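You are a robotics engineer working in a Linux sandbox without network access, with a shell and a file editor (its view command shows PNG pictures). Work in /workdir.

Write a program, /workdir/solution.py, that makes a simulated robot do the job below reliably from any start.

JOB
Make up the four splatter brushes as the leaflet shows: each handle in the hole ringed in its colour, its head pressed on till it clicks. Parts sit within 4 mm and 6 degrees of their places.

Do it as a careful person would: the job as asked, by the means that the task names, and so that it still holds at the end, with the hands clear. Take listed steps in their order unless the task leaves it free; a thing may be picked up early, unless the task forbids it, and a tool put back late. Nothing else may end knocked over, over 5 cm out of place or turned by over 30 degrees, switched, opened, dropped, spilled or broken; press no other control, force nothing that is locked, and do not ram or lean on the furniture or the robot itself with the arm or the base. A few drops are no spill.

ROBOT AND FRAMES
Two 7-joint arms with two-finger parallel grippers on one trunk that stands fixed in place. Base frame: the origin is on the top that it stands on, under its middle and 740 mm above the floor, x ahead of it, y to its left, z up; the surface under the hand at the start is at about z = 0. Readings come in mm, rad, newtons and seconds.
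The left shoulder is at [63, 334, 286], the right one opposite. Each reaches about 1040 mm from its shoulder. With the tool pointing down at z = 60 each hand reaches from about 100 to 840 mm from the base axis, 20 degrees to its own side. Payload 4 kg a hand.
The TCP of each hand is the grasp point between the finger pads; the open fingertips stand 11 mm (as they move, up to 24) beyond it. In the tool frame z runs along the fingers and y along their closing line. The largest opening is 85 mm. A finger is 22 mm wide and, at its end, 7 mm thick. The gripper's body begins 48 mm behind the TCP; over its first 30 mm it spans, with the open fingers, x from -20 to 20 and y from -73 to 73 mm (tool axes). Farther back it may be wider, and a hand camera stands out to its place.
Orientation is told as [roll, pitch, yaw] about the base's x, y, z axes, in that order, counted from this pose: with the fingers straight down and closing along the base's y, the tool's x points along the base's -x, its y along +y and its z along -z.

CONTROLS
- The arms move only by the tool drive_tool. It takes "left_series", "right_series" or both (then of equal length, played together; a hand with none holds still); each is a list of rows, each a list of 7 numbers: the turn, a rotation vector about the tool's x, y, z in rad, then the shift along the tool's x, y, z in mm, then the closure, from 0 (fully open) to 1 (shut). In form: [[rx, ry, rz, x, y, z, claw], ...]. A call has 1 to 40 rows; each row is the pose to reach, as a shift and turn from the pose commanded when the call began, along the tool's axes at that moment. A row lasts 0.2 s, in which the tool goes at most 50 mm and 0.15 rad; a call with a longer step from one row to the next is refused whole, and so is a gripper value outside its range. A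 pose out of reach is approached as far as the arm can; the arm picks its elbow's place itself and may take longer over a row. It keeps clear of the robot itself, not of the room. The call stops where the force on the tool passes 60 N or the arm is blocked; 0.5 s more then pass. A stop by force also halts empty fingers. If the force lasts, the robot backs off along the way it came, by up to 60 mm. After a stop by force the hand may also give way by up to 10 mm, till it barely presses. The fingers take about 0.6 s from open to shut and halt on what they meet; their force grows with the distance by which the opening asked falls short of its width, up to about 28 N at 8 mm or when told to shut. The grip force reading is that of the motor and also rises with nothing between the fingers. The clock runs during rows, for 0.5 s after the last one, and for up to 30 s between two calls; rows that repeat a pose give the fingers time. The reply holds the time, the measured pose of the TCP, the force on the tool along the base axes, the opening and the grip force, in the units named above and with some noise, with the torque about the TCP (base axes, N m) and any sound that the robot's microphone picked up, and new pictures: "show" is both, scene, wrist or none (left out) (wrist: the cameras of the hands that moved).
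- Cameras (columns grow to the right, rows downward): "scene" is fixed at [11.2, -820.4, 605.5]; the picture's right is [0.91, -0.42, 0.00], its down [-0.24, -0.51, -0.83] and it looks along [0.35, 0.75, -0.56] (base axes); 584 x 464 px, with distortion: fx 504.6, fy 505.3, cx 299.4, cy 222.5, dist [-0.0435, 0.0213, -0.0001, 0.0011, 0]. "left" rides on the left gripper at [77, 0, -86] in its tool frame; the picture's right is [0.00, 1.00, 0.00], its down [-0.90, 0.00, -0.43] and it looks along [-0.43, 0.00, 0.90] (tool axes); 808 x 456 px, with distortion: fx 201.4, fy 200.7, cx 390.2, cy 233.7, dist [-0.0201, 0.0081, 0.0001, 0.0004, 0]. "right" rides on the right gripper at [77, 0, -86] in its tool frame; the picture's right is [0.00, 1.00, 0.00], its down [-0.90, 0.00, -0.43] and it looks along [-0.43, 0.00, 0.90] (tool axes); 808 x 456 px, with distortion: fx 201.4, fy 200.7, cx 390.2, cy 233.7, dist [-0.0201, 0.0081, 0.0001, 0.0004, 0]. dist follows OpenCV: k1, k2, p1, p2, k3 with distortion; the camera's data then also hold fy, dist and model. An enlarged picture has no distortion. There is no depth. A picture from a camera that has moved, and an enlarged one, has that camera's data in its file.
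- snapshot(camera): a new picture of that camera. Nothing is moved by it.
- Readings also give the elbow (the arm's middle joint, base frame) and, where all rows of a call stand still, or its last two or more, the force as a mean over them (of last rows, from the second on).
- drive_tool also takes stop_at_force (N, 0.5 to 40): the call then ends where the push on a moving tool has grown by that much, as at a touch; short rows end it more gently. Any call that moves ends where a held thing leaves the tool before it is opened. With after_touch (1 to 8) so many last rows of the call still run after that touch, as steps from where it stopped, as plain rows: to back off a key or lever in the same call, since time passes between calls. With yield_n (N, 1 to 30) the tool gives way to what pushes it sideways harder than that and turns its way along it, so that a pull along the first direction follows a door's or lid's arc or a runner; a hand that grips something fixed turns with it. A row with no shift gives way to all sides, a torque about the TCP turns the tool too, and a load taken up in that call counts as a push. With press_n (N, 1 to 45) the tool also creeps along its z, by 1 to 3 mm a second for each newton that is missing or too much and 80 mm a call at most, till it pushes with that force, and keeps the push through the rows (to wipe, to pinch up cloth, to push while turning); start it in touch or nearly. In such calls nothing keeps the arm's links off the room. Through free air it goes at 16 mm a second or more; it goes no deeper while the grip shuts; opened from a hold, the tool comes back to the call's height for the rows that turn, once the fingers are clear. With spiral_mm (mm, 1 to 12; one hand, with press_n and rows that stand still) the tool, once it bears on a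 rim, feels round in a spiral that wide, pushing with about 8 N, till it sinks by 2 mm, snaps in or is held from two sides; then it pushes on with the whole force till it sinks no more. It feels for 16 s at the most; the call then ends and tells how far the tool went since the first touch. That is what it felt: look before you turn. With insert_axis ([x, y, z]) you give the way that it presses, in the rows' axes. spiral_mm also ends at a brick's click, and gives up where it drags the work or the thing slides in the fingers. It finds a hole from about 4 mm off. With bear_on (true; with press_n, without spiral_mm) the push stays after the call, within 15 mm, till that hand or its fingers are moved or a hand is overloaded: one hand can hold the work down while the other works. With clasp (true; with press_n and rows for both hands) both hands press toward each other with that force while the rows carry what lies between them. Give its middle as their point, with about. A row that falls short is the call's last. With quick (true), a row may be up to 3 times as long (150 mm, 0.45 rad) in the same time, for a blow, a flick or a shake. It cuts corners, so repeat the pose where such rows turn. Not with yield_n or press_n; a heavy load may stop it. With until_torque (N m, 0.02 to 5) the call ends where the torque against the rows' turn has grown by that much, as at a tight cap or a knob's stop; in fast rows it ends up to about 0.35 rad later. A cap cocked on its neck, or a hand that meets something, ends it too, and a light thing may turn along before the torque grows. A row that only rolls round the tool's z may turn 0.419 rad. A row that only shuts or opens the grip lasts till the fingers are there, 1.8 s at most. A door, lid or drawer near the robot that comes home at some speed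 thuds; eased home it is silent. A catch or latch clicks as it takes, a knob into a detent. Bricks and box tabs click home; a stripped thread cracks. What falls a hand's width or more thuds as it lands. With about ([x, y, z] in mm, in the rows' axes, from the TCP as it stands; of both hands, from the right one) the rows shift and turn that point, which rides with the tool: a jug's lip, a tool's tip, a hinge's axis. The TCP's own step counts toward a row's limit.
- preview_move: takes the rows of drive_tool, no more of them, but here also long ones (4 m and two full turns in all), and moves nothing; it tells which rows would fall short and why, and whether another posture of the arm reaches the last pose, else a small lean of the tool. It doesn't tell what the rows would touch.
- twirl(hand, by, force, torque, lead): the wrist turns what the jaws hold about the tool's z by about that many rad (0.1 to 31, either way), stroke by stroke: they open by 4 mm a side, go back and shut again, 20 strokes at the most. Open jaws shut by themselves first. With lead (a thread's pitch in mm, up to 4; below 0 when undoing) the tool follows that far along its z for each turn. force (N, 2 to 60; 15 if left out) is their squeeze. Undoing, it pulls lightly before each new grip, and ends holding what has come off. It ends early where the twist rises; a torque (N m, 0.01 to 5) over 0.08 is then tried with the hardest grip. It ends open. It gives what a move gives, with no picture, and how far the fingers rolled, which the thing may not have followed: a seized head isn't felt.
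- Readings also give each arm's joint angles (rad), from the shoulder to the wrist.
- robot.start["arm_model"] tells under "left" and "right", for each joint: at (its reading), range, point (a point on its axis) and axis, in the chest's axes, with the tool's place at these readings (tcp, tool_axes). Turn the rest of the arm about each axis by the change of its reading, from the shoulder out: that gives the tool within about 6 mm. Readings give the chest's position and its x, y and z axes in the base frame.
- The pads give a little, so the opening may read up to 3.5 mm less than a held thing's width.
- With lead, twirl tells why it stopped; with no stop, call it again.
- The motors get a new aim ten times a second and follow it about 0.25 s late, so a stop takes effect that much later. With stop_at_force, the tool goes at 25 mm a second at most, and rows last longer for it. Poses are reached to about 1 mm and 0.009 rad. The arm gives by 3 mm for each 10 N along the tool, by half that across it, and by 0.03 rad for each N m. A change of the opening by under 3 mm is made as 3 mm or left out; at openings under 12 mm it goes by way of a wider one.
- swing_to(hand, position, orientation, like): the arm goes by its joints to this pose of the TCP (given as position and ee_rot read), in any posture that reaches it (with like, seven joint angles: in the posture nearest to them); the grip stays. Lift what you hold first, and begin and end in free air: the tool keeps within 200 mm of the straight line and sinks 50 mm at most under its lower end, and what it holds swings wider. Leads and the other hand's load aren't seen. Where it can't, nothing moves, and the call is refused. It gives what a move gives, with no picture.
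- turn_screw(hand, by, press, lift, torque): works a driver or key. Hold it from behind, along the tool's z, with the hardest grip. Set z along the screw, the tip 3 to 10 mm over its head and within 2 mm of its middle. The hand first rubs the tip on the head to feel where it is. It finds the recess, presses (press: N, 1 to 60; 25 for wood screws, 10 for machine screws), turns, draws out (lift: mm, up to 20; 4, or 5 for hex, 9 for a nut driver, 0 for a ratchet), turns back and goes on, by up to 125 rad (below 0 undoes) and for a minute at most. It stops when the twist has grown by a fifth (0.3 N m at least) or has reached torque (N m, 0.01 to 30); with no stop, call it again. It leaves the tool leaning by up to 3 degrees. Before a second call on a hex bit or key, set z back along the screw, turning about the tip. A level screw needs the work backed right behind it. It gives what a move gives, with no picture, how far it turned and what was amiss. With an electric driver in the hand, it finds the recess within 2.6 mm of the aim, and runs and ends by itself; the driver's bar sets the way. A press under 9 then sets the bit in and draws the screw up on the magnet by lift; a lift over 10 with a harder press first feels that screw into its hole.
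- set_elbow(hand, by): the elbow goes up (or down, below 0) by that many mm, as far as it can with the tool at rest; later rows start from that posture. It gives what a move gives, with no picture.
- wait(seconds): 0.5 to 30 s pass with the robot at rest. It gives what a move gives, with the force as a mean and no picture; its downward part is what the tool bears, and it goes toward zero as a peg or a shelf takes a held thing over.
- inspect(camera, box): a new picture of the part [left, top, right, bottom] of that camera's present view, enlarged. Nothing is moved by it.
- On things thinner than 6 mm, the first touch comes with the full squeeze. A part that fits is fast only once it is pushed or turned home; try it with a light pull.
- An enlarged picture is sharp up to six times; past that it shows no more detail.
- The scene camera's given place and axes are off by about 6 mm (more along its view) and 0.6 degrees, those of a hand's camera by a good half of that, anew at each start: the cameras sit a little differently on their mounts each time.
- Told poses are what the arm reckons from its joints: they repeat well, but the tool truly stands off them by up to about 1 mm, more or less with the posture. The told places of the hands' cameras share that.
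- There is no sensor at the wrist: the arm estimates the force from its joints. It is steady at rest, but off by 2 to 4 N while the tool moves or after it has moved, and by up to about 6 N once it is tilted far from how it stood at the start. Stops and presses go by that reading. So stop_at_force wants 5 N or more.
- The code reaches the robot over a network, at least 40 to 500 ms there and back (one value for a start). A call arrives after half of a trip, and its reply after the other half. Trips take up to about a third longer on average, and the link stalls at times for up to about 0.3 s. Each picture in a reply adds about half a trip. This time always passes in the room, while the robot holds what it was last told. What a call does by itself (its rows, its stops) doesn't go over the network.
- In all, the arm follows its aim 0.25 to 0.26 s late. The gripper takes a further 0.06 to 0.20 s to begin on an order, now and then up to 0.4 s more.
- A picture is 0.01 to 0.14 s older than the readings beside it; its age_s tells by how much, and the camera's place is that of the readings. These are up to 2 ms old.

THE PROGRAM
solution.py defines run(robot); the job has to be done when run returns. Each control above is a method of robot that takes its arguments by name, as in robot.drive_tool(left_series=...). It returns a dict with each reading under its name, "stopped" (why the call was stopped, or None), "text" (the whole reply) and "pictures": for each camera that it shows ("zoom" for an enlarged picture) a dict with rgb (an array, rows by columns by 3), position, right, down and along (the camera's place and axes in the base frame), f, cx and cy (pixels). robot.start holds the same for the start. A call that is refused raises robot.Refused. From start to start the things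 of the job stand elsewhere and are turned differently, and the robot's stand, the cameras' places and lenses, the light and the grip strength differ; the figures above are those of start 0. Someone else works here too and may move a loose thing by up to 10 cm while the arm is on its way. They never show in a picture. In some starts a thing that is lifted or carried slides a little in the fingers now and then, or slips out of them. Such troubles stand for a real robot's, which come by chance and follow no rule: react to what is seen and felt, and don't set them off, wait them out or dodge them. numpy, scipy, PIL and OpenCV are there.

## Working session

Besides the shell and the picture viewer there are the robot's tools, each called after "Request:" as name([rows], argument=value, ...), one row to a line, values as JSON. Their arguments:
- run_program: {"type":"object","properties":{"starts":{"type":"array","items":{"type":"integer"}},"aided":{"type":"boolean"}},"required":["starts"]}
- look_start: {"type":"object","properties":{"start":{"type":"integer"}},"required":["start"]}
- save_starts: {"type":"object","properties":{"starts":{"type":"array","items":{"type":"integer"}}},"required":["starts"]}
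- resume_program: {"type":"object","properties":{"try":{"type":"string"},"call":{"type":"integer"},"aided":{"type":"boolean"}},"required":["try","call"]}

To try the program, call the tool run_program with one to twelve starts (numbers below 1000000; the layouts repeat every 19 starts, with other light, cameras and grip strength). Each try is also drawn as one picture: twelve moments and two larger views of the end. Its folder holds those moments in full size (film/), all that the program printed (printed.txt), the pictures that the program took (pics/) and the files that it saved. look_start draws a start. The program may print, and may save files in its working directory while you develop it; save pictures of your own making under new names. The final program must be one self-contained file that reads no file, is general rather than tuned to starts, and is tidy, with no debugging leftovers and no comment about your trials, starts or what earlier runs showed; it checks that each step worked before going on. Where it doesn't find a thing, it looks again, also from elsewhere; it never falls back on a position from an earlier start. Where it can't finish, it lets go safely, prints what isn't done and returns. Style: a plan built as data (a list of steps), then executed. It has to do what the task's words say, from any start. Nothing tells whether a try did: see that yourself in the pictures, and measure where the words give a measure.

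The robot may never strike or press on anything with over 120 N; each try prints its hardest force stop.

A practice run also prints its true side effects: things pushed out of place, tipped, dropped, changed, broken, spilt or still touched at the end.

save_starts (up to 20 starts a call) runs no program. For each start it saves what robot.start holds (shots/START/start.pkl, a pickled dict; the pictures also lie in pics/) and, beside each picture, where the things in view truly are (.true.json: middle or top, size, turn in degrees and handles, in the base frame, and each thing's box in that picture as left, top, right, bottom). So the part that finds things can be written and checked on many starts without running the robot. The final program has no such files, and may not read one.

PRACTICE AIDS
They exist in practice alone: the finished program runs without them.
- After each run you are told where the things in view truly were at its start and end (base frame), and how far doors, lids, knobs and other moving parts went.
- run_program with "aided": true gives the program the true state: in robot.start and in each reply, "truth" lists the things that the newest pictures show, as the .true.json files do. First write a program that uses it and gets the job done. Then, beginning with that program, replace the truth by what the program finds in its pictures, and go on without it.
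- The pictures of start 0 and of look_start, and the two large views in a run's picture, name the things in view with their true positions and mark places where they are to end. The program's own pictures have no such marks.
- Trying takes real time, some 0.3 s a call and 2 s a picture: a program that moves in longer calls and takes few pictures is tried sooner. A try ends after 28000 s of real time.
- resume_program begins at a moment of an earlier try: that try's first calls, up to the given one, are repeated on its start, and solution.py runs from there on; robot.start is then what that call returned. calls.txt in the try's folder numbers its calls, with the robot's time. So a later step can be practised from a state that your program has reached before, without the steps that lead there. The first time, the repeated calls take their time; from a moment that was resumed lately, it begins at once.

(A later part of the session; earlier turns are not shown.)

```bash
cd /workdir && grep -v "^   slide" runs/057_start319/log.txt | cut -c1-190 | tail -45 | head -32; echo; grep -v "^   slide" runs/057_start317/log.txt | grep -B8 -A8 "did not shut" | cut -c1-190; echo;  grep -v "^   slide" runs/057_start320/log.txt | cut -c1-190 | sed -n '38,125p'
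```

```text
[326 p89 970s] gauge stencil [ 0.38 -0.69  0.12  1.15  1.65] at [ 358.  -134.    74.3] tilt 1.7 yaw -135.1 err [ 0.   0.  -1.7] true tilt 2 yaw -48.0
[328 p89 977s] down stencil [-1.27 -1.9  -3.3   0.2 ] at [ 357.8 -134.9   24.4] tilt 0.2 yaw -134.9 err [-0.2  0.1 -1.6] true tilt 1 yaw -48.0
[340 p92 1007s] upright stencil 0.26 at [ 356.9 -135.8   25.9] tilt 0.0 yaw -135.0 err [-0.1  0.2 -0.1] true tilt 0 yaw -48.0
[343 p93 1016s] pregrasp stencil [ 0.38 -1.    0.    0.   -0.35  0.55  0.03] at [ 357.5 -136.    26. ] tilt 0.0 yaw -135.0 err [ 0.5  0.  -0. ] true tilt 0 yaw -48.0
[345 p93 1021s] shut stencil [18.5  0.1 -2.2 -0.8] at [ 357.5 -136.    26. ] tilt 0.0 yaw -135.0 err [ 0.5  0.  -0. ] true tilt 1 yaw -48.0
[349 p94 1029s] gauge stencil [ 0.38 -0.06  0.31 -1.65  0.55] at [315.4  57.5 191. ] tilt 0.7 yaw -146.1 err [1.4 0.5 2. ] true tilt 1 yaw -100.0
[349 p94 1029s] spigot blue [0.27 0.47 0.74 0.01] at [316.5  58.8  73.4] tilt 0.5 yaw 123.2 err [ 0.5 -0.2 -0.6] true tilt 0 yaw 26.0
[351 p95 1031s] gauge stencil [ 0.42 -0.11 -0.    0.13 -0.14] at [315.8  58.3 172.2] tilt 0.5 yaw -146.1 err [0.8 0.3 1.2] true tilt 1 yaw -100.0
[351 p95 1031s] spigot blue [ 0.29  0.32 -0.11  0.02] at [316.8  58.8  73.5] tilt 0.5 yaw 123.2 err [ 0.8 -0.2 -0.5] true tilt 0 yaw 26.0
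[352 p95 1037s] mount stencil [ 6.03 -0.2  -2.    0.6 ] at [316.   59.  146.9] tilt 0.3 yaw -146.1 err [1.  1.  0.9] true tilt 0 yaw -100.0
[356 p95 1044s] press stencil [ 1.   4.  18.5  0.3 -0.2  8.1] at [316.4  59.5 141.8] tilt 0.2 yaw -146.1 err [0.4 0.5 0.8] true tilt 1 yaw -99.0
[368 p98 1073s] upright stencil 0.26 at [315.4  59.4 142.6] tilt 0.4 yaw -146.1 err [-0.6  0.4  1.6] true tilt 0 yaw -99.0
[376 p101 1095s] spot fan [0.3  0.13] at [ 281.7 -296.8   11.1] tilt 110.0 yaw -129.4 err [ 1.7 -0.8  0.1] true tilt 110 yaw -128.0
[386 p102 1127s] pregrasp fan [ 0.31  1.    4.6  60.    0.76 -0.02  1.76] at [ 279.9 -296.3   10.4] tilt 110.0 yaw -129.4 err [-0.1 -0.3 -0.6] true tilt 110 yaw -128.0
[389 p102 1133s] shut fan [16.8 -2.1 -1.7  0.5] at [ 279.9 -296.3   10.4] tilt 110.0 yaw -129.4 err [-0.1  0.7 -0.6] true tilt 109 yaw -128.0
   swing 392 left [412.62 -56.49 113.99] [ 1.2   1.03 -0.23  1.42  1.1   1.52 -2.56] dq 1.40
   STOPPED 392 swing_to stopped (left hand): the held thing left the tool; the commanded pose is now the measured one
Trouble while trying to press the fan head onto the black handle: the swing was stopped: stopped (left hand): the held thing left the tool; the commanded pose is now the measured one
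[406 p105 1187s] follow stand [0.32 0.35 0.71] at [290.6  42.   -0.1] tilt 0.0 yaw -145.8 err [-1.4  0. ] true tilt 0 yaw -146.0
[414 p108 1211s] spot fan [0.4  0.27] at [ 519.8 -202.5    8.2] tilt 92.1 yaw -1.8 err [0.8 0.5 0.2] true tilt 92 yaw -2.0
[420 p111 1232s] spot fan [0.4  0.28] at [ 519.6 -202.7    7.5] tilt 91.9 yaw -1.2 err [ 0.6  0.3 -0.5] true tilt 92 yaw -2.0
[420 p111 1232s] spot round [-0.02] at [ 519.7 -186.6   30.2] tilt 0.0 yaw 90.0 err [197.7  77.4  15.2] true tilt 99 yaw -109.0
Trouble while trying to press the fan head onto the black handle: the fan head cannot be gripped where it is
[431 p114 1258s] follow stand [0.52 0.52 0.37] at [291.1  41.8  -0.1] tilt 0.0 yaw -145.8 err [-0.9 -0.2] true tilt 0 yaw -146.0
[438 p117 1282s] spot fan [0.27 0.16] at [ 519.7 -202.1    7.1] tilt 92.2 yaw -2.5 err [ 0.7  0.9 -0.9] true tilt 92 yaw -2.0
[438 p117 1282s] spot round [0.04] at [ 520.8 -197.4   64.4] tilt 98.7 yaw -86.8 err [198.8  66.6  49.4] true tilt 99 yaw -109.0
Trouble while trying to press the fan head onto the black handle: the fan head cannot be gripped where it is
[448 p119 1316s] follow stand [0.53 0.55 0.73] at [290.6  42.    0.3] tilt 0.0 yaw -145.8 err [-1.4 -0. ] true tilt 0 yaw -146.0
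[455 p122 1339s] spot fan [0.41 0.27] at [ 519.5 -202.5    7.8] tilt 92.1 yaw -1.3 err [ 0.5  0.5 -0.2] true tilt 92 yaw -2.0
[455 p122 1339s] spot round [0.09] at [ 545.5 -194.3   57.4] tilt 74.7 yaw 92.3 err [223.5  69.7  42.4] true tilt 99 yaw -109.0
Trouble while trying to press the fan head onto the black handle: the fan head cannot be gripped where it is
[468 p125 1382s] follow stand [0.42 0.42 1.08] at [291.8  41.4   0. ] tilt 0.0 yaw -145.7 err [-0.2 -0.6] true tilt 0 yaw -146.0

[284 p76 911s] gauge flat [ 0.37  0.    0.01  0.03 -0.04] at [ 222.3 -193.8  173.3] tilt 0.2 yaw -151.8 err [1.3 0.2 0.3] true tilt 1 yaw -152.0
[284 p76 911s] spigot red [ 0.27 -0.06 -0.33  0.02] at [ 221.9 -193.8   72.5] tilt 0.3 yaw -38.8 err [ 0.9  0.2 -1.5] true tilt 0 yaw -134.0
[285 p76 916s] mount flat [ 6.41 -1.7   0.    1.2 ] at [ 222.1 -193.7  148.3] tilt 0.2 yaw -151.8 err [1.1 0.3 0.3] true tilt 1 yaw -152.0
[288 p76 922s] press flat [ 1.   3.   4.9  1.2 -0.7  5.5] at [ 222.2 -193.1  143.5] tilt 0.2 yaw -151.8 err [1.2 0.9 0.5] true tilt 1 yaw -152.0
[299 p79 951s] upright flat 0.27 at [ 221.2 -193.5  142.3] tilt 0.3 yaw -145.6 err [ 0.2  0.5 -1.7] true tilt 0 yaw -152.0
[306 p82 975s] spot stencil [0.27 0.18 0.1 ] at [ 290.8 -402.4   16.5] tilt 90.6 yaw 23.2 err [ 0.8 -0.4 -0.5] true tilt 91 yaw -67.0
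[309 p83 989s] pregrasp stencil [ 0.34 -1.    9.5  70.   -0.3   0.06 -0.1 ] at [ 290.5 -402.4   16.6] tilt 90.6 yaw 23.3 err [ 0.5 -0.4 -0.4] true tilt 91 yaw -67.0
[311 p83 994s] shut stencil [ 0.   0.9 -1.   0.3] at [ 290.5 -402.4   16.6] tilt 90.6 yaw 23.3 err [ 82.5 -41.4  -0.4] true tilt 91 yaw -33.0
Trouble while trying to press the stencil head onto the blue handle: the fingers did not shut on the stencil head
[324 p86 1031s] follow stand [0.36 0.37 1.54] at [ 300.7 -152.1   -0.1] tilt 0.0 yaw 29.0 err [ 0.7 -1.1] true tilt 0 yaw 29.0
[333 p89 1060s] spot stencil [0.23 0.2  0.09] at [ 207.9 -361.5   15.2] tilt 89.9 yaw 57.5 err [-0.1 -0.5 -1.8] true tilt 91 yaw -33.0
[340 p92 1088s] spot stencil [0.28 0.24 0.13] at [ 209.3 -360.3   17. ] tilt 88.8 yaw 57.9 err [ 1.3  0.7 -0. ] true tilt 91 yaw -33.0
[344 p93 1106s] pregrasp stencil [ 0.29 -1.    1.74 55.   -0.98  0.14 -0.62] at [ 208.2 -361.    17.1] tilt 88.8 yaw 57.4 err [0.2 0.  0.1] true tilt 91 yaw -33.0
[346 p93 1111s] shut stencil [17.5  0.2 -0.5  0. ] at [ 208.2 -361.    17.1] tilt 88.8 yaw 57.4 err [-0.8  0.   0.1] true tilt 90 yaw -125.0
[351 p94 1131s] gauge stencil [ 0.38  0.12  0.5   0.01 -0.53] at [ 484.9 -494.1   75.2] tilt 0.7 yaw 135.0 err [ 0.9 -0.1 -1.8] true tilt 1 yaw -123.0
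[353 p94 1138s] down stencil [-1.11 -1.3   0.1   1.  ] at [ 484.4 -494.1   24.7] tilt 0.3 yaw 134.9 err [ 0.4 -0.1 -1.3] true tilt 0 yaw -123.0
[365 p97 1169s] upright stencil 0.23 at [ 484.3 -494.4   26.9] tilt 0.0 yaw 134.9 err [ 0.3 -0.4  0.9] true tilt 0 yaw -123.0

[221 p69 648s] pregrasp flat [ 0.3  -1.    0.5  60.    0.03  0.16 -0.44] at [ 298.7 -348.4   15. ] tilt 102.0 yaw 148.7 err [-0.3 -1.4  0. ] true tilt 102 yaw 150.0
[223 p69 653s] shut flat [17.2  3.2 -0.1  3.5] at [ 298.7 -348.4   15. ] tilt 102.0 yaw 148.7 err [-0.3 -0.4  0. ] true tilt 101 yaw 150.0
REFUSED swing_to it found no way there; nothing moved {'hand': array('right', dtype='<U5'), 'position': array([ 470.56, -492.36,  113.17]), 'orientation': array([-0.  ,  1.05,  1.34]), 'like
[228 p70 668s] gauge flat [ 0.33  0.84  0.52 -0.14  0.98] at [ 465.2 -512.    78.6] tilt 1.1 yaw -0.4 err [-0.8 -0.  -0.4] true tilt 2 yaw 0.0
[230 p70 674s] down flat [ 0.57  2.   -0.8   4.  ] at [ 466.  -511.8   28.4] tilt 0.1 yaw -0.4 err [0.  0.2 0.4] true tilt 1 yaw 0.0
[242 p73 705s] upright flat 0.26 at [ 465.7 -512.5   27.5] tilt 0.0 yaw -3.3 err [-0.3 -0.5 -0.5] true tilt 0 yaw 0.0
[246 p74 724s] pregrasp flat [ 0.29 -1.    0.    0.   -0.24  0.49  0.02] at [ 465.5 -512.    27.5] tilt 0.0 yaw -3.4 err [-0.5 -0.  -0.5] true tilt 0 yaw 0.0
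[248 p74 728s] shut flat [ 5.  -0.1 -0.4  1.4] at [ 465.5 -512.    27.5] tilt 0.0 yaw -3.4 err [-0.5 -0.  -0.5] true tilt 0 yaw -3.0
   STOPPED 250 swing_to stopped (right hand): the held thing left the tool; the commanded pose is now the measured one
Trouble while trying to press the flat head onto the red handle: the swing was stopped: stopped (right hand): the held thing left the tool; the commanded pose is now the measured one
   STOPPED 251 drive_tool stopped in row 1 (right hand): the held thing left the tool; the commanded pose is now the measured one
Trouble while trying to press the flat head onto the red handle: the right hand was stopped: stopped in row 1 (right hand): the held thing left the tool; the commanded pose is now the measur
[262 p77 768s] follow stand [0.32 0.33 1.88] at [406.1 -55.6   0.1] tilt 0.0 yaw -45.3 err [ 1.1 -0.6] true tilt 0 yaw -45.0
[270 p80 794s] spot round [-0.12  0.11  0.13  0.34] at [ 520.3 -379.3    6.7] tilt 99.2 yaw -133.5 err [ 0.3 -0.3 -0.3] true tilt 99 yaw 56.0
[276 p83 820s] spot fan [-0.08  0.17  0.18  0.06] at [ 438.5 -107.3   10.8] tilt 99.6 yaw -24.3 err [ 58.5 165.7  -4.2] true tilt 102 yaw 158.0
[282 p86 842s] spot flat [ 0.18 -0.07  0.04  0.  ] at [ 493.5 -217.8   27.9] tilt 0.0 yaw 75.2 err [ 0.5  0.2 -0.1] true tilt 0 yaw 67.0
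[289 p89 870s] spot stencil [-0.07  0.12  0.11  0.08] at [323.6  -4.3   3.3] tilt 87.1 yaw 45.0 err [ 36.6 278.7 -10.7] true tilt 103 yaw 131.0
[295 p92 892s] spot fan [-0.52  0.07  0.15  0.06] at [360.8 -30.6  15.3] tilt 90.5 yaw -44.4 err [-19.2 242.4   0.3] true tilt 102 yaw 158.0
[301 p95 916s] spot fan [-0.52  0.06  0.15  0.07] at [403.8 -73.5  16.2] tilt 88.7 yaw 137.1 err [ 23.8 199.5   1.2] true tilt 102 yaw 158.0
[306 p97 933s] follow stand [0.39 0.39 2.47] at [404.5 -56.1   0.1] tilt 0.0 yaw -45.4 err [-0.5 -1.1] true tilt 0 yaw -45.0
[314 p100 958s] spot fan [0.03 0.25 0.34 0.2 ] at [ 380.  -273.5   15.1] tilt 101.4 yaw 157.7 err [ 0.  -0.5  0.1] true tilt 102 yaw 158.0
[320 p103 982s] spot round [-0.14  0.01  0.06  0.31] at [ 520.4 -379.5    6.7] tilt 98.6 yaw -133.2 err [ 0.4 -0.5 -0.3] true tilt 99 yaw 56.0
[326 p106 1006s] spot stencil [-0.15  0.33  0.23  0.1 ] at [ 287.2 -283.5   14.3] tilt 102.9 yaw -141.6 err [ 0.2 -0.5  0.3] true tilt 103 yaw 131.0
[333 p109 1032s] spot fan [-0.08  0.06  0.14  0.01] at [ 437.7 -107.5   16. ] tilt 90.2 yaw 134.9 err [ 57.7 165.5   1. ] true tilt 102 yaw 158.0
[339 p112 1056s] spot fan [-0.19  0.1   0.15 -0.04] at [355.1 -24.9  12.7] tilt 94.8 yaw -40.2 err [-24.9 248.1  -2.3] true tilt 102 yaw 158.0
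[345 p115 1080s] spot fan [-0.1   0.12  0.15  0.03] at [394.4 -64.9  13.4] tilt 91.7 yaw -43.6 err [ 14.4 208.1  -1.6] true tilt 102 yaw 158.0
[352 p118 1104s] spot flat [ 0.2  -0.05  0.05 -0.  ] at [ 493.7 -217.6   27.7] tilt 0.0 yaw 71.4 err [ 0.7  0.4 -0.3] true tilt 0 yaw 67.0
[358 p121 1129s] upright flat 0.1 at [343.4  10.8 142.6] tilt 4.0 yaw -20.2 err [-149.6  228.8  114.6] true tilt 0 yaw 67.0
[364 p124 1146s] spot stencil [-0.01  0.17  0.15  0.04] at [352.4  25.1  58. ] tilt 89.7 yaw 45.0 err [ 65.4 308.1  44. ] true tilt 103 yaw 131.0
[374 p127 1184s] follow stand [0.24 0.24 1.71] at [405.8 -52.9  -0. ] tilt 0.0 yaw -45.7 err [0.8 2.1] true tilt 0 yaw -45.0
[385 p130 1227s] spot fan [0.   0.22 0.3  0.18] at [ 380.  -273.1   15.2] tilt 101.7 yaw 158.1 err [ 0.  -0.1  0.2] true tilt 102 yaw 158.0
[391 p133 1252s] spot round [-0.07  0.14  0.18  0.39] at [ 520.1 -379.4    6.7] tilt 99.1 yaw -134.1 err [ 0.1 -0.4 -0.3] true tilt 99 yaw 56.0
[397 p136 1277s] spot stencil [-0.19  0.33  0.23  0.12] at [ 287.2 -283.8   14.5] tilt 103.0 yaw -141.8 err [ 0.2 -0.8  0.5] true tilt 103 yaw 131.0
[403 p139 1301s] spot flat [ 0.18 -0.02  0.07  0.05] at [ 493.2 -218.2   30. ] tilt 0.0 yaw 65.8 err [ 0.2 -0.2  2. ] true tilt 0 yaw 67.0
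[409 p142 1326s] spot stencil [-0.12  0.11 -0.02 -0.03] at [ 436.9 -123.3   36.2] tilt 89.6 yaw -135.2 err [149.9 159.7  22.2] true tilt 103 yaw 131.0
[415 p145 1349s] spot stencil [-2.    0.13  0.04  0.07] at [400.5 -48.5  28.3] tilt 180.0 yaw 180.0 err [113.5 234.5  14.3] true tilt 103 yaw 131.0
[421 p148 1374s] spot round [-0.09  0.04 -0.03  0.08] at [396.3 -63.   16.9] tilt 89.9 yaw 135.2 err [-123.7  316.     9.9] true tilt 99 yaw 56.0
[427 p151 1397s] spot stencil [-0.4   0.03 -0.03  0.03] at [403.7 -75.7  30.5] tilt 90.7 yaw 135.3 err [116.7 207.3  16.5] true tilt 103 yaw 131.0
[433 p154 1422s] spot fan [-0.04  0.12  0.17 -0.02] at [332.5  21.8  60.4] tilt 102.4 yaw 170.8 err [-47.5 294.8  45.4] true tilt 102 yaw 158.0
[441 p157 1454s] follow stand [0.35 0.36 1.46] at [405.8 -55.3   0.1] tilt 0.0 yaw -45.2 err [ 0.8 -0.3] true tilt 0 yaw -45.0
[447 p160 1475s] spot round [-0.12  0.11  0.13  0.34] at [ 520.  -379.3    6.2] tilt 99.0 yaw -133.9 err [-0.  -0.3 -0.8] true tilt 99 yaw 56.0
[453 p163 1499s] spot fan [-0.    0.21  0.28  0.16] at [ 380.7 -273.5   15.2] tilt 101.2 yaw -18.1 err [ 0.7 -0.5  0.2] true tilt 102 yaw 158.0
[459 p166 1522s] spot stencil [-0.2   0.31  0.22  0.11] at [ 287.1 -284.    14.1] tilt 103.4 yaw -140.4 err [ 0.1 -1.   0.1] true tilt 103 yaw 131.0
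[466 p169 1548s] spot fan [-0.05  0.14  0.16  0.04] at [ 443.6 -111.5   23.9] tilt 94.0 yaw 122.9 err [ 63.6 161.5   8.9] true tilt 102 yaw 158.0
[472 p172 1571s] spot round [-0.49  0.03 -0.03  0.09] at [376.  -75.5  16.2] tilt 87.7 yaw -128.5 err [-144.   303.5    9.2] true tilt 99 yaw 56.0
[478 p175 1595s] spot fan [0.01 0.11 0.16 0.02] at [322.4 -10.9  31. ] tilt 98.6 yaw -116.0 err [-57.6 262.1  16. ] true tilt 102 yaw 158.0
[485 p178 1620s] spot flat [0.16 0.01 0.09 0.07] at [ 493.6 -217.9   26.9] tilt 0.0 yaw 61.4 err [ 0.6  0.1 -1.1] true tilt 0 yaw 67.0
[491 p181 1644s] spot stencil [-0.46  0.1  -1.04 -0.03] at [358.9 -40.8  34.7] tilt 95.3 yaw 45.5 err [ 71.9 242.2  20.7] true tilt 103 yaw 131.0
[497 p184 1668s] spot stencil [-0.07  0.11 -0.02  0.04] at [ 469.6 -139.2   31.4] tilt 94.6 yaw 134.6 err [182.6 143.8  17.4] true tilt 103 yaw 131.0
[504 p187 1695s] spot stencil [-0.5   0.1   0.07  0.03] at [ 590.  -280.1   53.4] tilt 101.0 yaw 158.9 err [303.    2.9  39.4] true tilt 103 yaw 131.0
Trouble while trying to press the flat head onto the red handle: the flat head is nowhere to be seen
[514 p189 1730s] follow stand [0.36 0.36 2.46] at [404.2 -56.2   0. ] tilt 0.0 yaw -45.3 err [-0.8 -1.2] true tilt 0 yaw -45.0
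[521 p192 1753s] spot fan [-0.69  0.12  0.13  0.03] at [ 437.6 -107.3    8.2] tilt 89.4 yaw -125.2 err [ 57.6 165.7  -6.8] true tilt 102 yaw 158.0
[527 p195 1776s] spot fan [-0.51  0.06  0.15  0.02] at [396.  -65.3  15.4] tilt 91.0 yaw 134.9 err [ 16.  207.7   0.4] true tilt 102 yaw 158.0
[533 p198 1800s] spot fan [-0.11  0.07  0.11 -0.  ] at [349.  -22.7   9.3] tilt 89.3 yaw -46.3 err [-31.  250.3  -5.7] true tilt 102 yaw 158.0
[539 p201 1822s] spot flat [ 0.18 -0.09  0.11  0.04] at [ 493.6 -218.    27.4] tilt 0.0 yaw 70.4 err [ 0.6 -0.  -0.6] true tilt 0 yaw 67.0
[545 p204 1847s] spot fan [-0.09  0.05  0.15  0.01] at [ 444.1 -113.9   16.6] tilt 88.5 yaw -49.1 err [ 64.1 159.1   1.6] true tilt 102 yaw 158.0
[553 p207 1882s] follow stand [0.33 0.34 2.81] at [404.7 -56.6   0.2] tilt 0.0 yaw -45.0 err [-0.3 -1.6] true tilt 0 yaw -45.0
[561 p210 1907s] spot fan [-0.    0.22  0.3   0.18] at [ 379.7 -273.5   15.2] tilt 101.9 yaw 158.3 err [-0.3 -0.5  0.2] true tilt 102 yaw 158.0
[567 p213 1931s] spot round [-0.15  0.04  0.09  0.31] at [ 520.4 -379.5    6.8] tilt 98.8 yaw -133.1 err [ 0.4 -0.5 -0.2] true tilt 99 yaw 56.0
[573 p216 1956s] spot stencil [-0.12  0.32  0.23  0.11] at [ 287.2 -283.7   13.9] tilt 104.5 yaw -140.5 err [ 0.2 -0.7 -0.1] true tilt 103 yaw 131.0
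[579 p219 1980s] spot flat [ 0.19 -0.01  0.08  0.05] at [ 493.8 -217.6   27.7] tilt 0.0 yaw 69.7 err [ 0.8  0.4 -0.3] true tilt 0 yaw 67.0
[585 p222 2003s] spot fan [-0.1   0.04  0.15  0.07] at [ 472.7 -142.8   17.9] tilt 87.5 yaw 134.9 err [ 92.7 130.2   2.9] true tilt 102 yaw 158.0
[591 p225 2027s] spot stencil [-0.09  0.12  0.12  0.03] at [394.8 -67.6  10.3] tilt 92.7 yaw 135.1 err [107.8 215.4  -3.7] true tilt 103 yaw 131.0
[597 p228 2050s] spot stencil [-0.27  0.12  0.09  0.07] at [319.8   9.8   9.4] tilt 82.9 yaw 134.5 err [ 32.8 292.8  -4.6] true tilt 103 yaw 131.0
[603 p231 2074s] spot fan [-0.05  0.13  0.16  0.06] at [ 432.8 -102.1   18.2] tilt 88.4 yaw 138.4 err [ 52.8 170.9   3.2] true tilt 102 yaw 158.0
[609 p234 2098s] upright flat 0.09 at [341.7  11.5 143.7] tilt 2.9 yaw 70.1 err [-151.3  229.5  115.7] true tilt 0 yaw 67.0
[615 p237 2115s] spot stencil [-0.06  0.14  0.11  0.01] at [356.8 -11.2  56.6] tilt 96.0 yaw 135.3 err [ 69.8 271.8  42.6] true tilt 103 yaw 131.0
[627 p240 2156s] follow stand [0.28 0.28 2.75] at [403.3 -53.8   0. ] tilt 0.0 yaw -45.0 err [-1.7  1.2] true tilt 0 yaw -45.0
[638 p243 2197s] spot fan [0.03 0.24 0.32 0.2 ] at [ 380.2 -273.6   14.9] tilt 101.5 yaw 157.7 err [ 0.2 -0.6 -0.1] true tilt 102 yaw 158.0
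[645 p246 2222s] spot round [-0.14  0.    0.06  0.3 ] at [ 520.3 -379.4    6.9] tilt 98.7 yaw -133.9 err [ 0.3 -0.4 -0.1] true tilt 99 yaw 56.0
[652 p249 2248s] spot stencil [-0.12  0.36  0.27  0.14] at [ 287.  -283.6   14.6] tilt 104.0 yaw -141.8 err [ 0.  -0.6  0.6] true tilt 103 yaw 131.0
[659 p252 2275s] spot fan [-0.13  0.1   0.15  0.04] at [394.7 -64.9   6.2] tilt 93.1 yaw -38.0 err [ 14.7 208.1  -8.8] true tilt 102 yaw 158.0
[666 p255 2301s] spot stencil [-0.45  0.19  0.16  0.11] at [569.2  67.4   3.8] tilt 95.2 yaw 88.3 err [282.2 350.4 -10.2] true tilt 103 yaw 131.0
[673 p258 2325s] spot flat [ 0.2  -0.05  0.04  0.  ] at [ 493.7 -218.1   28.4] tilt 0.0 yaw 71.9 err [ 0.7 -0.1  0.4] true tilt 0 yaw 67.0
[679 p261 2348s] upright flat 0.25 at [ 493.5 -217.9   27.5] tilt 0.0 yaw 63.7 err [ 0.5  0.1 -0.5] true tilt 0 yaw 67.0
[682 p262 2354s] pregrasp flat [ 0.3  -1.    0.    0.    0.38  0.39  0.06] at [ 493.3 -217.4   27.5] tilt 0.0 yaw 63.6 err [ 0.3  0.6 -0.5] true tilt 0 yaw 67.0
[684 p262 2359s] shut flat [ 5.   1.7 -0.9 -0.4] at [ 493.3 -217.4   27.5] tilt 0.0 yaw 63.6 err [ 0.3  0.6 -0.5] true tilt 1 yaw 62.0
[689 p263 2377s] gauge flat [ 0.32  1.06  0.3  -0.58  1.23] at [341.7  10.4 191.5] tilt 1.5 yaw -44.9 err [ 0.7 -0.6 -0.5] true tilt 1 yaw -45.0
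[689 p263 2377s] spigot red [ 0.33 -0.1  -0.82  0.02] at [342.3   8.6  73.3] tilt 0.7 yaw -45.0 err [ 0.3 -0.4 -0.7] true tilt 0 yaw -140.0
[691 p264 2380s] gauge flat [ 0.33  0.15  0.   -0.29  0.07] at [341.5   8.6 174.8] tilt 0.3 yaw -45.0 err [ 0.5 -0.4 -0.2] true tilt 0 yaw -45.0
[691 p264 2380s] spigot red [0.34 0.04 0.06 0.02] at [342.5   8.7  73.4] tilt 0.9 yaw -45.0 err [ 0.5 -0.3 -0.6] true tilt 0 yaw -140.0
[692 p264 2386s] mount flat [ 5.22 -0.7   0.   -0.1 ] at [342.1   9.4 148. ] tilt 0.3 yaw -45.0 err [ 0.1  0.4 -0. ] true tilt 0 yaw -45.0
[696 p264 2392s] press flat [ 1.   4.   5.   0.2 -0.3  8.7] at [342.6  10.2 143.2] tilt 0.4 yaw -45.0 err [0.6 0.2 0.2] true tilt 0 yaw -45.0
[707 p267 2420s] upright flat 0.26 at [341.8   8.7 142.4] tilt 0.8 yaw -49.7 err [-0.2 -0.3 -0.6] true tilt 0 yaw -45.0
[714 p270 2441s] spot stencil [0.27 0.2  0.08] at [ 286.8 -284.    15. ] tilt 104.1 yaw -142.2 err [-0.2 -1.   1. ] true tilt 103 yaw 131.0
[724 p271 2471s] pregrasp stencil [ 0.27  1.    2.91 55.   -1.38  0.01 -0.27] at [ 287.9 -283.5   15. ] tilt 104.1 yaw -141.6 err [ 0.9 -0.5  1. ] true tilt 103 yaw 131.0
[726 p271 2476s] shut stencil [16.8  2.5  1.4  3.3] at [ 287.9 -283.5   15. ] tilt 104.1 yaw -141.6 err [0.9 0.5 0. ] true tilt 101 yaw 112.0
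```

View /workdir/runs/057_start319/film.png

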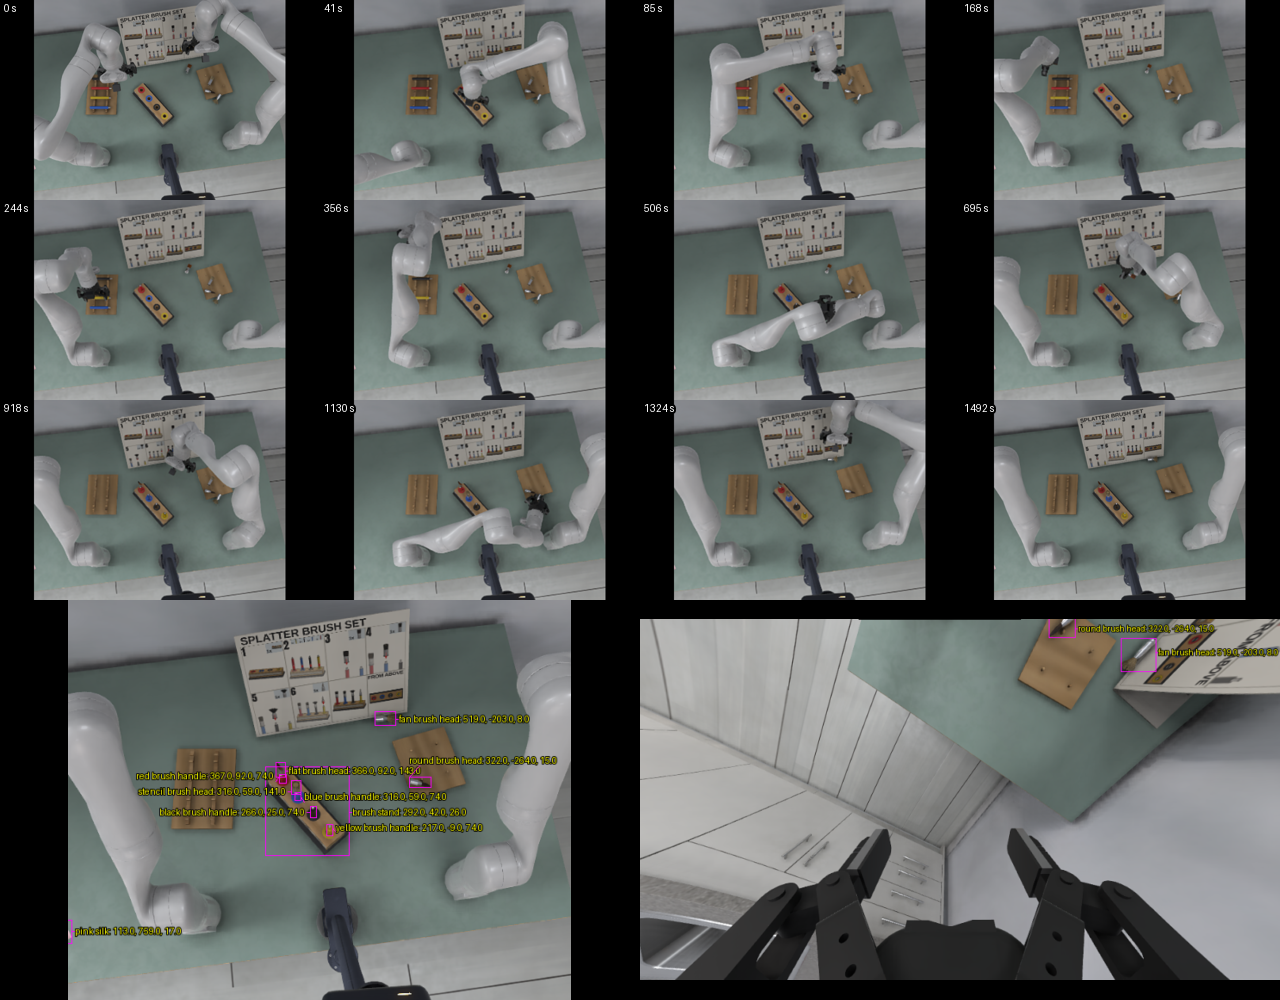

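```bash
cd /workdir && ls && wc -l src/*.py && cat src/a_head.py src/g_holds.py
```

```text
dev
old
pics
runs
shots
solution.py
src
src_v1
start0
view
  145 src/a_head.py
  131 src/b_shapes.py
  189 src/c_fit.py
  167 src/d_survey.py
  269 src/e_arm.py
  140 src/f_cell.py
   76 src/g_holds.py
  223 src/h_look.py
  347 src/i_work.py
  135 src/j_plan.py
 1822 total
"""Make up the four splatter brushes.

Each handle goes butt first into the hole ringed in its colour; then the flat,
stencil, fan and round heads are pressed onto them in the leaflet's order.
Lengths are in mm, angles in rad, places in the base frame unless said otherwise.
"""
import contextlib
import copy
import itertools
import re
from collections import Counter
from dataclasses import dataclass, replace

import cv2
import numpy as np
from scipy import ndimage
from scipy.optimize import least_squares
from scipy.sparse.csgraph import dijkstra
from scipy.spatial.transform import Rotation

UP = np.array([0.0, 0.0, 1.0])
TOOL_DOWN = np.diag([-1.0, 1.0, -1.0])


class Trouble(Exception):
    """A step did not go as planned."""


class OutOfReach(Trouble):
    """The arm has no posture for what it was to do."""


class DeadEnd(Trouble):
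    """A part cannot be found or gripped, though every way was tried."""


# ---------------------------------------------------------------- geometry

def unit(v):
    v = np.asarray(v, float)
    return v / np.maximum(np.linalg.norm(v, axis=-1, keepdims=True), 1e-9)


def turn(vector):
    return Rotation.from_rotvec(vector).as_matrix()


def turn_between(a, b):
    """Rotation vector, in the base frame, that takes the axes a to the axes b."""
    return Rotation.from_matrix(b @ np.swapaxes(a, -1, -2)).as_rotvec()


def axes_from(z, x):
    z = unit(z)
    x = unit(x - z * np.dot(x, z))
    return np.column_stack([x, np.cross(z, x), z])


def heading(angle):
    return np.array([np.cos(angle), np.sin(angle), 0.0])


def cross(a, b):
    return a[..., [1, 2, 0]] * b[..., [2, 0, 1]] - a[..., [2, 0, 1]] * b[..., [1, 2, 0]]


def angle_between(a, b):
    return float(np.arccos(np.clip(np.dot(unit(a), unit(b)), -1, 1)))


@dataclass(frozen=True)
class Pose:
    p: np.ndarray
    R: np.ndarray

    def __matmul__(self, other):
        return Pose(self.p + self.R @ other.p, self.R @ other.R)

    def inverse(self):
        return Pose(-self.R.T @ self.p, self.R.T)

    def out(self, points):
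        return np.asarray(points, float) @ self.R.T + self.p

    def into(self, points):
        return (np.asarray(points, float) - self.p) @ self.R

    def shifted(self, by):
        return Pose(self.p + by, self.R)

    def along(self, length):
        return self.p + length * self.axis

    @property
    def axis(self):
        return self.R[:, 2]


def level(x, y, z, yaw):
    return Pose(np.array([x, y, z], float), turn(yaw * UP))


def is_upright(pose):
    return pose.axis[2] > 0.9


def yaw_of(pose):
    return float(np.arctan2(pose.R[1, 0], pose.R[0, 0]))


@dataclass(frozen=True)
class Block:
    """An obstacle: a box about a pose, padded all round."""
    pose: Pose
    half: tuple
    padding: float = 0.0

    def at(self, frame):
        return replace(self, pose=frame @ self.pose)

    def distance(self, points):
        beyond = np.abs(self.pose.into(points)) - self.half
        outside = np.sqrt((np.maximum(beyond, 0) ** 2).sum(-1))
        return outside + np.minimum(beyond.max(-1), 0) - self.padding

    def hides(self, eye, points):
        eye, half = self.pose.into(eye), np.add(self.half, self.padding)
        shares = (np.array([[-half], [half]]) - eye) / (self.pose.into(points) - eye + 1e-9)
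        enter, leave = shares.min(0).max(-1), shares.max(0).min(-1)
        return (enter < np.minimum(leave, 1)) & (leave > 0)


def box(middle, half, padding=0.0):
    return Block(level(*middle, 0), half, padding)


def rod(a, b, radius):
    a, b = np.asarray(a, float), np.asarray(b, float)
    return Block(Pose((a + b) / 2, axes_from(b - a, np.array([0.53, 0.67, 0.51]))),
                 (0, 0, np.linalg.norm(b - a) / 2), radius)


def clearance(blocks, centres, radii=0.0):
    """Least distance between the blocks and each row of balls."""
    return np.min([(block.distance(centres) - radii).min(-1) for block in blocks], axis=0)


# ---------------------------------------------------------------- ways to hold a part

@dataclass(frozen=True)
class Grip:
    """A family of holds, each entry from the best choice to the worst.

    slants: degrees between the fingers and the part's axis, and whether the camera is on the
    side of its upper (1) or lower (-1) end; depths: how far the pads reach past the axis;
    fronts: how far they stay from the lower end; openings: of the fingers on their way there;
    widths: the least and the most that they may read once they are shut.
    """
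    slants: tuple
    depths: tuple
    fronts: tuple
    openings: tuple
    widths: tuple

    def holds(self, part, pose):
        """For each way to turn the hand to a part: (cost, opening, tool pose) of its holds, cheapest first."""
        if abs(pose.axis[2]) > 0.9:
            above, rolls, roll_cost = pose.R[:, 0], range(0, 360, 180 if part.bladed else 45), 0.0
        else:
            above, rolls, roll_cost = unit(UP - pose.axis[2] * pose.axis), (0, 10, -10, 20, -20, 32, -32), 0.25
        for (i, (slant, camera)), (j, roll) in itertools.product(enumerate(self.slants), enumerate(rolls)):
            out = turn(np.radians(roll) * pose.axis) @ above
            sin, cos = np.sin(np.radians(slant)), np.cos(np.radians(slant))
            R = axes_from(-cos * pose.axis - sin * out, camera * (sin * pose.axis - cos * out))
            holds = []
            for choice in itertools.product(*map(enumerate, (self.depths, self.fronts, self.openings))):
                ranks, (depth, front, opening) = zip(*choice)
                tips = pose.along(front + PAD_HALF * sin) + (PAD_HALF * abs(cos) - depth) * out
                corner = front + PAD_HALF * sin * (1 + np.sign(round(cos, 3)))
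                bite = depth - max(-corner, corner - part.barrel, 0) * abs(cos) / max(sin, 1e-9)
                cost = 0.3 * i + roll_cost * j + np.dot(ranks, (0.8, 0.4, 1.2))
                if bite > 2.2 or slant == 0:
                    holds.append((cost, opening, Pose(tips - PAD_TIP * R[:, 2], R)))
            yield sorted(holds, key=lambda hold: hold[0])


# A slanting hold lets the hand take a lying part and turn it upright.
HANDLE_GRIP = Grip(slants=((45, -1), (52, -1), (38, -1), (60, -1)),
                   depths=(11, 8, 5.5, 4), fronts=(54, 47, 61, 40, 70), openings=(28, 21), widths=(11, 16))
RAISING_GRIP = Grip(slants=((60, 1), (55, 1), (65, 1), (45, -1), (40, -1)),
                    depths=(6.5, 5.5, 4.5, 3.5), fronts=(2.5, 4.5), openings=(28, 23), widths=(14.5, 19.8))
# Any hold will do to move a part out of a tight corner.
FREEING_GRIP = Grip(slants=tuple(itertools.product((90, 70, 110, 125, 140), (1, -1))),
                    depths=(5, 3.5, 2.5), fronts=(0, 6, -6, 14, -12, 30), openings=(28, 23), widths=(3, 22))
# Just above a ferrule's taper the pads cannot slide down under a push, and they set a blade square.
BLADE_GRIP = Grip(slants=((0, 1),), depths=(PAD_HALF,), fronts=(32,), openings=(28,), widths=(2.2, 7.5))
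FITTING_GRIPS = {
    "flat": BLADE_GRIP,
    "stencil": replace(BLADE_GRIP, fronts=(7,), openings=(32,), widths=(15.5, 20)),
    "fan": BLADE_GRIP,
    "round": replace(BLADE_GRIP, widths=(7.8, 13)),
    **dict.fromkeys(RINGS, HANDLE_GRIP),
}


def free_holds(grip, part, pose, blocks):
    """For each way to turn the hand, the best hold that it can come down to without touching anything else."""
    blocks = [block for block in blocks if block.distance(pose.p) < 350]
    near = [TABLE] + [block for block in blocks if block.distance(pose.along(part.length / 2)) < 90]
    width = 2 * part.radii(12.0)[1]
    bodies = {opening: (hand_balls(opening), finger_points(width, opening)) for opening in grip.openings}
    backs = np.array([0, 5, 12, 25, 45])[:, None, None] * UP
    for holds in grip.holds(part, pose):
        best = (np.inf,)
        for cost, opening, tool in itertools.takewhile(lambda hold: hold[0] < best[0], holds):
            balls, points = bodies[opening]
            gap = clearance(near, tool.out(points - backs)).min()
            if gap > 0.8 and clearance(blocks, tool.out(balls[:, :3] - backs), balls[:, 3]).min() > 3:
                best = min(best, (cost + 2 * max(2 - gap, 0), opening, tool), key=lambda hold: hold[0])
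        if best[0] < np.inf:
            yield best
```

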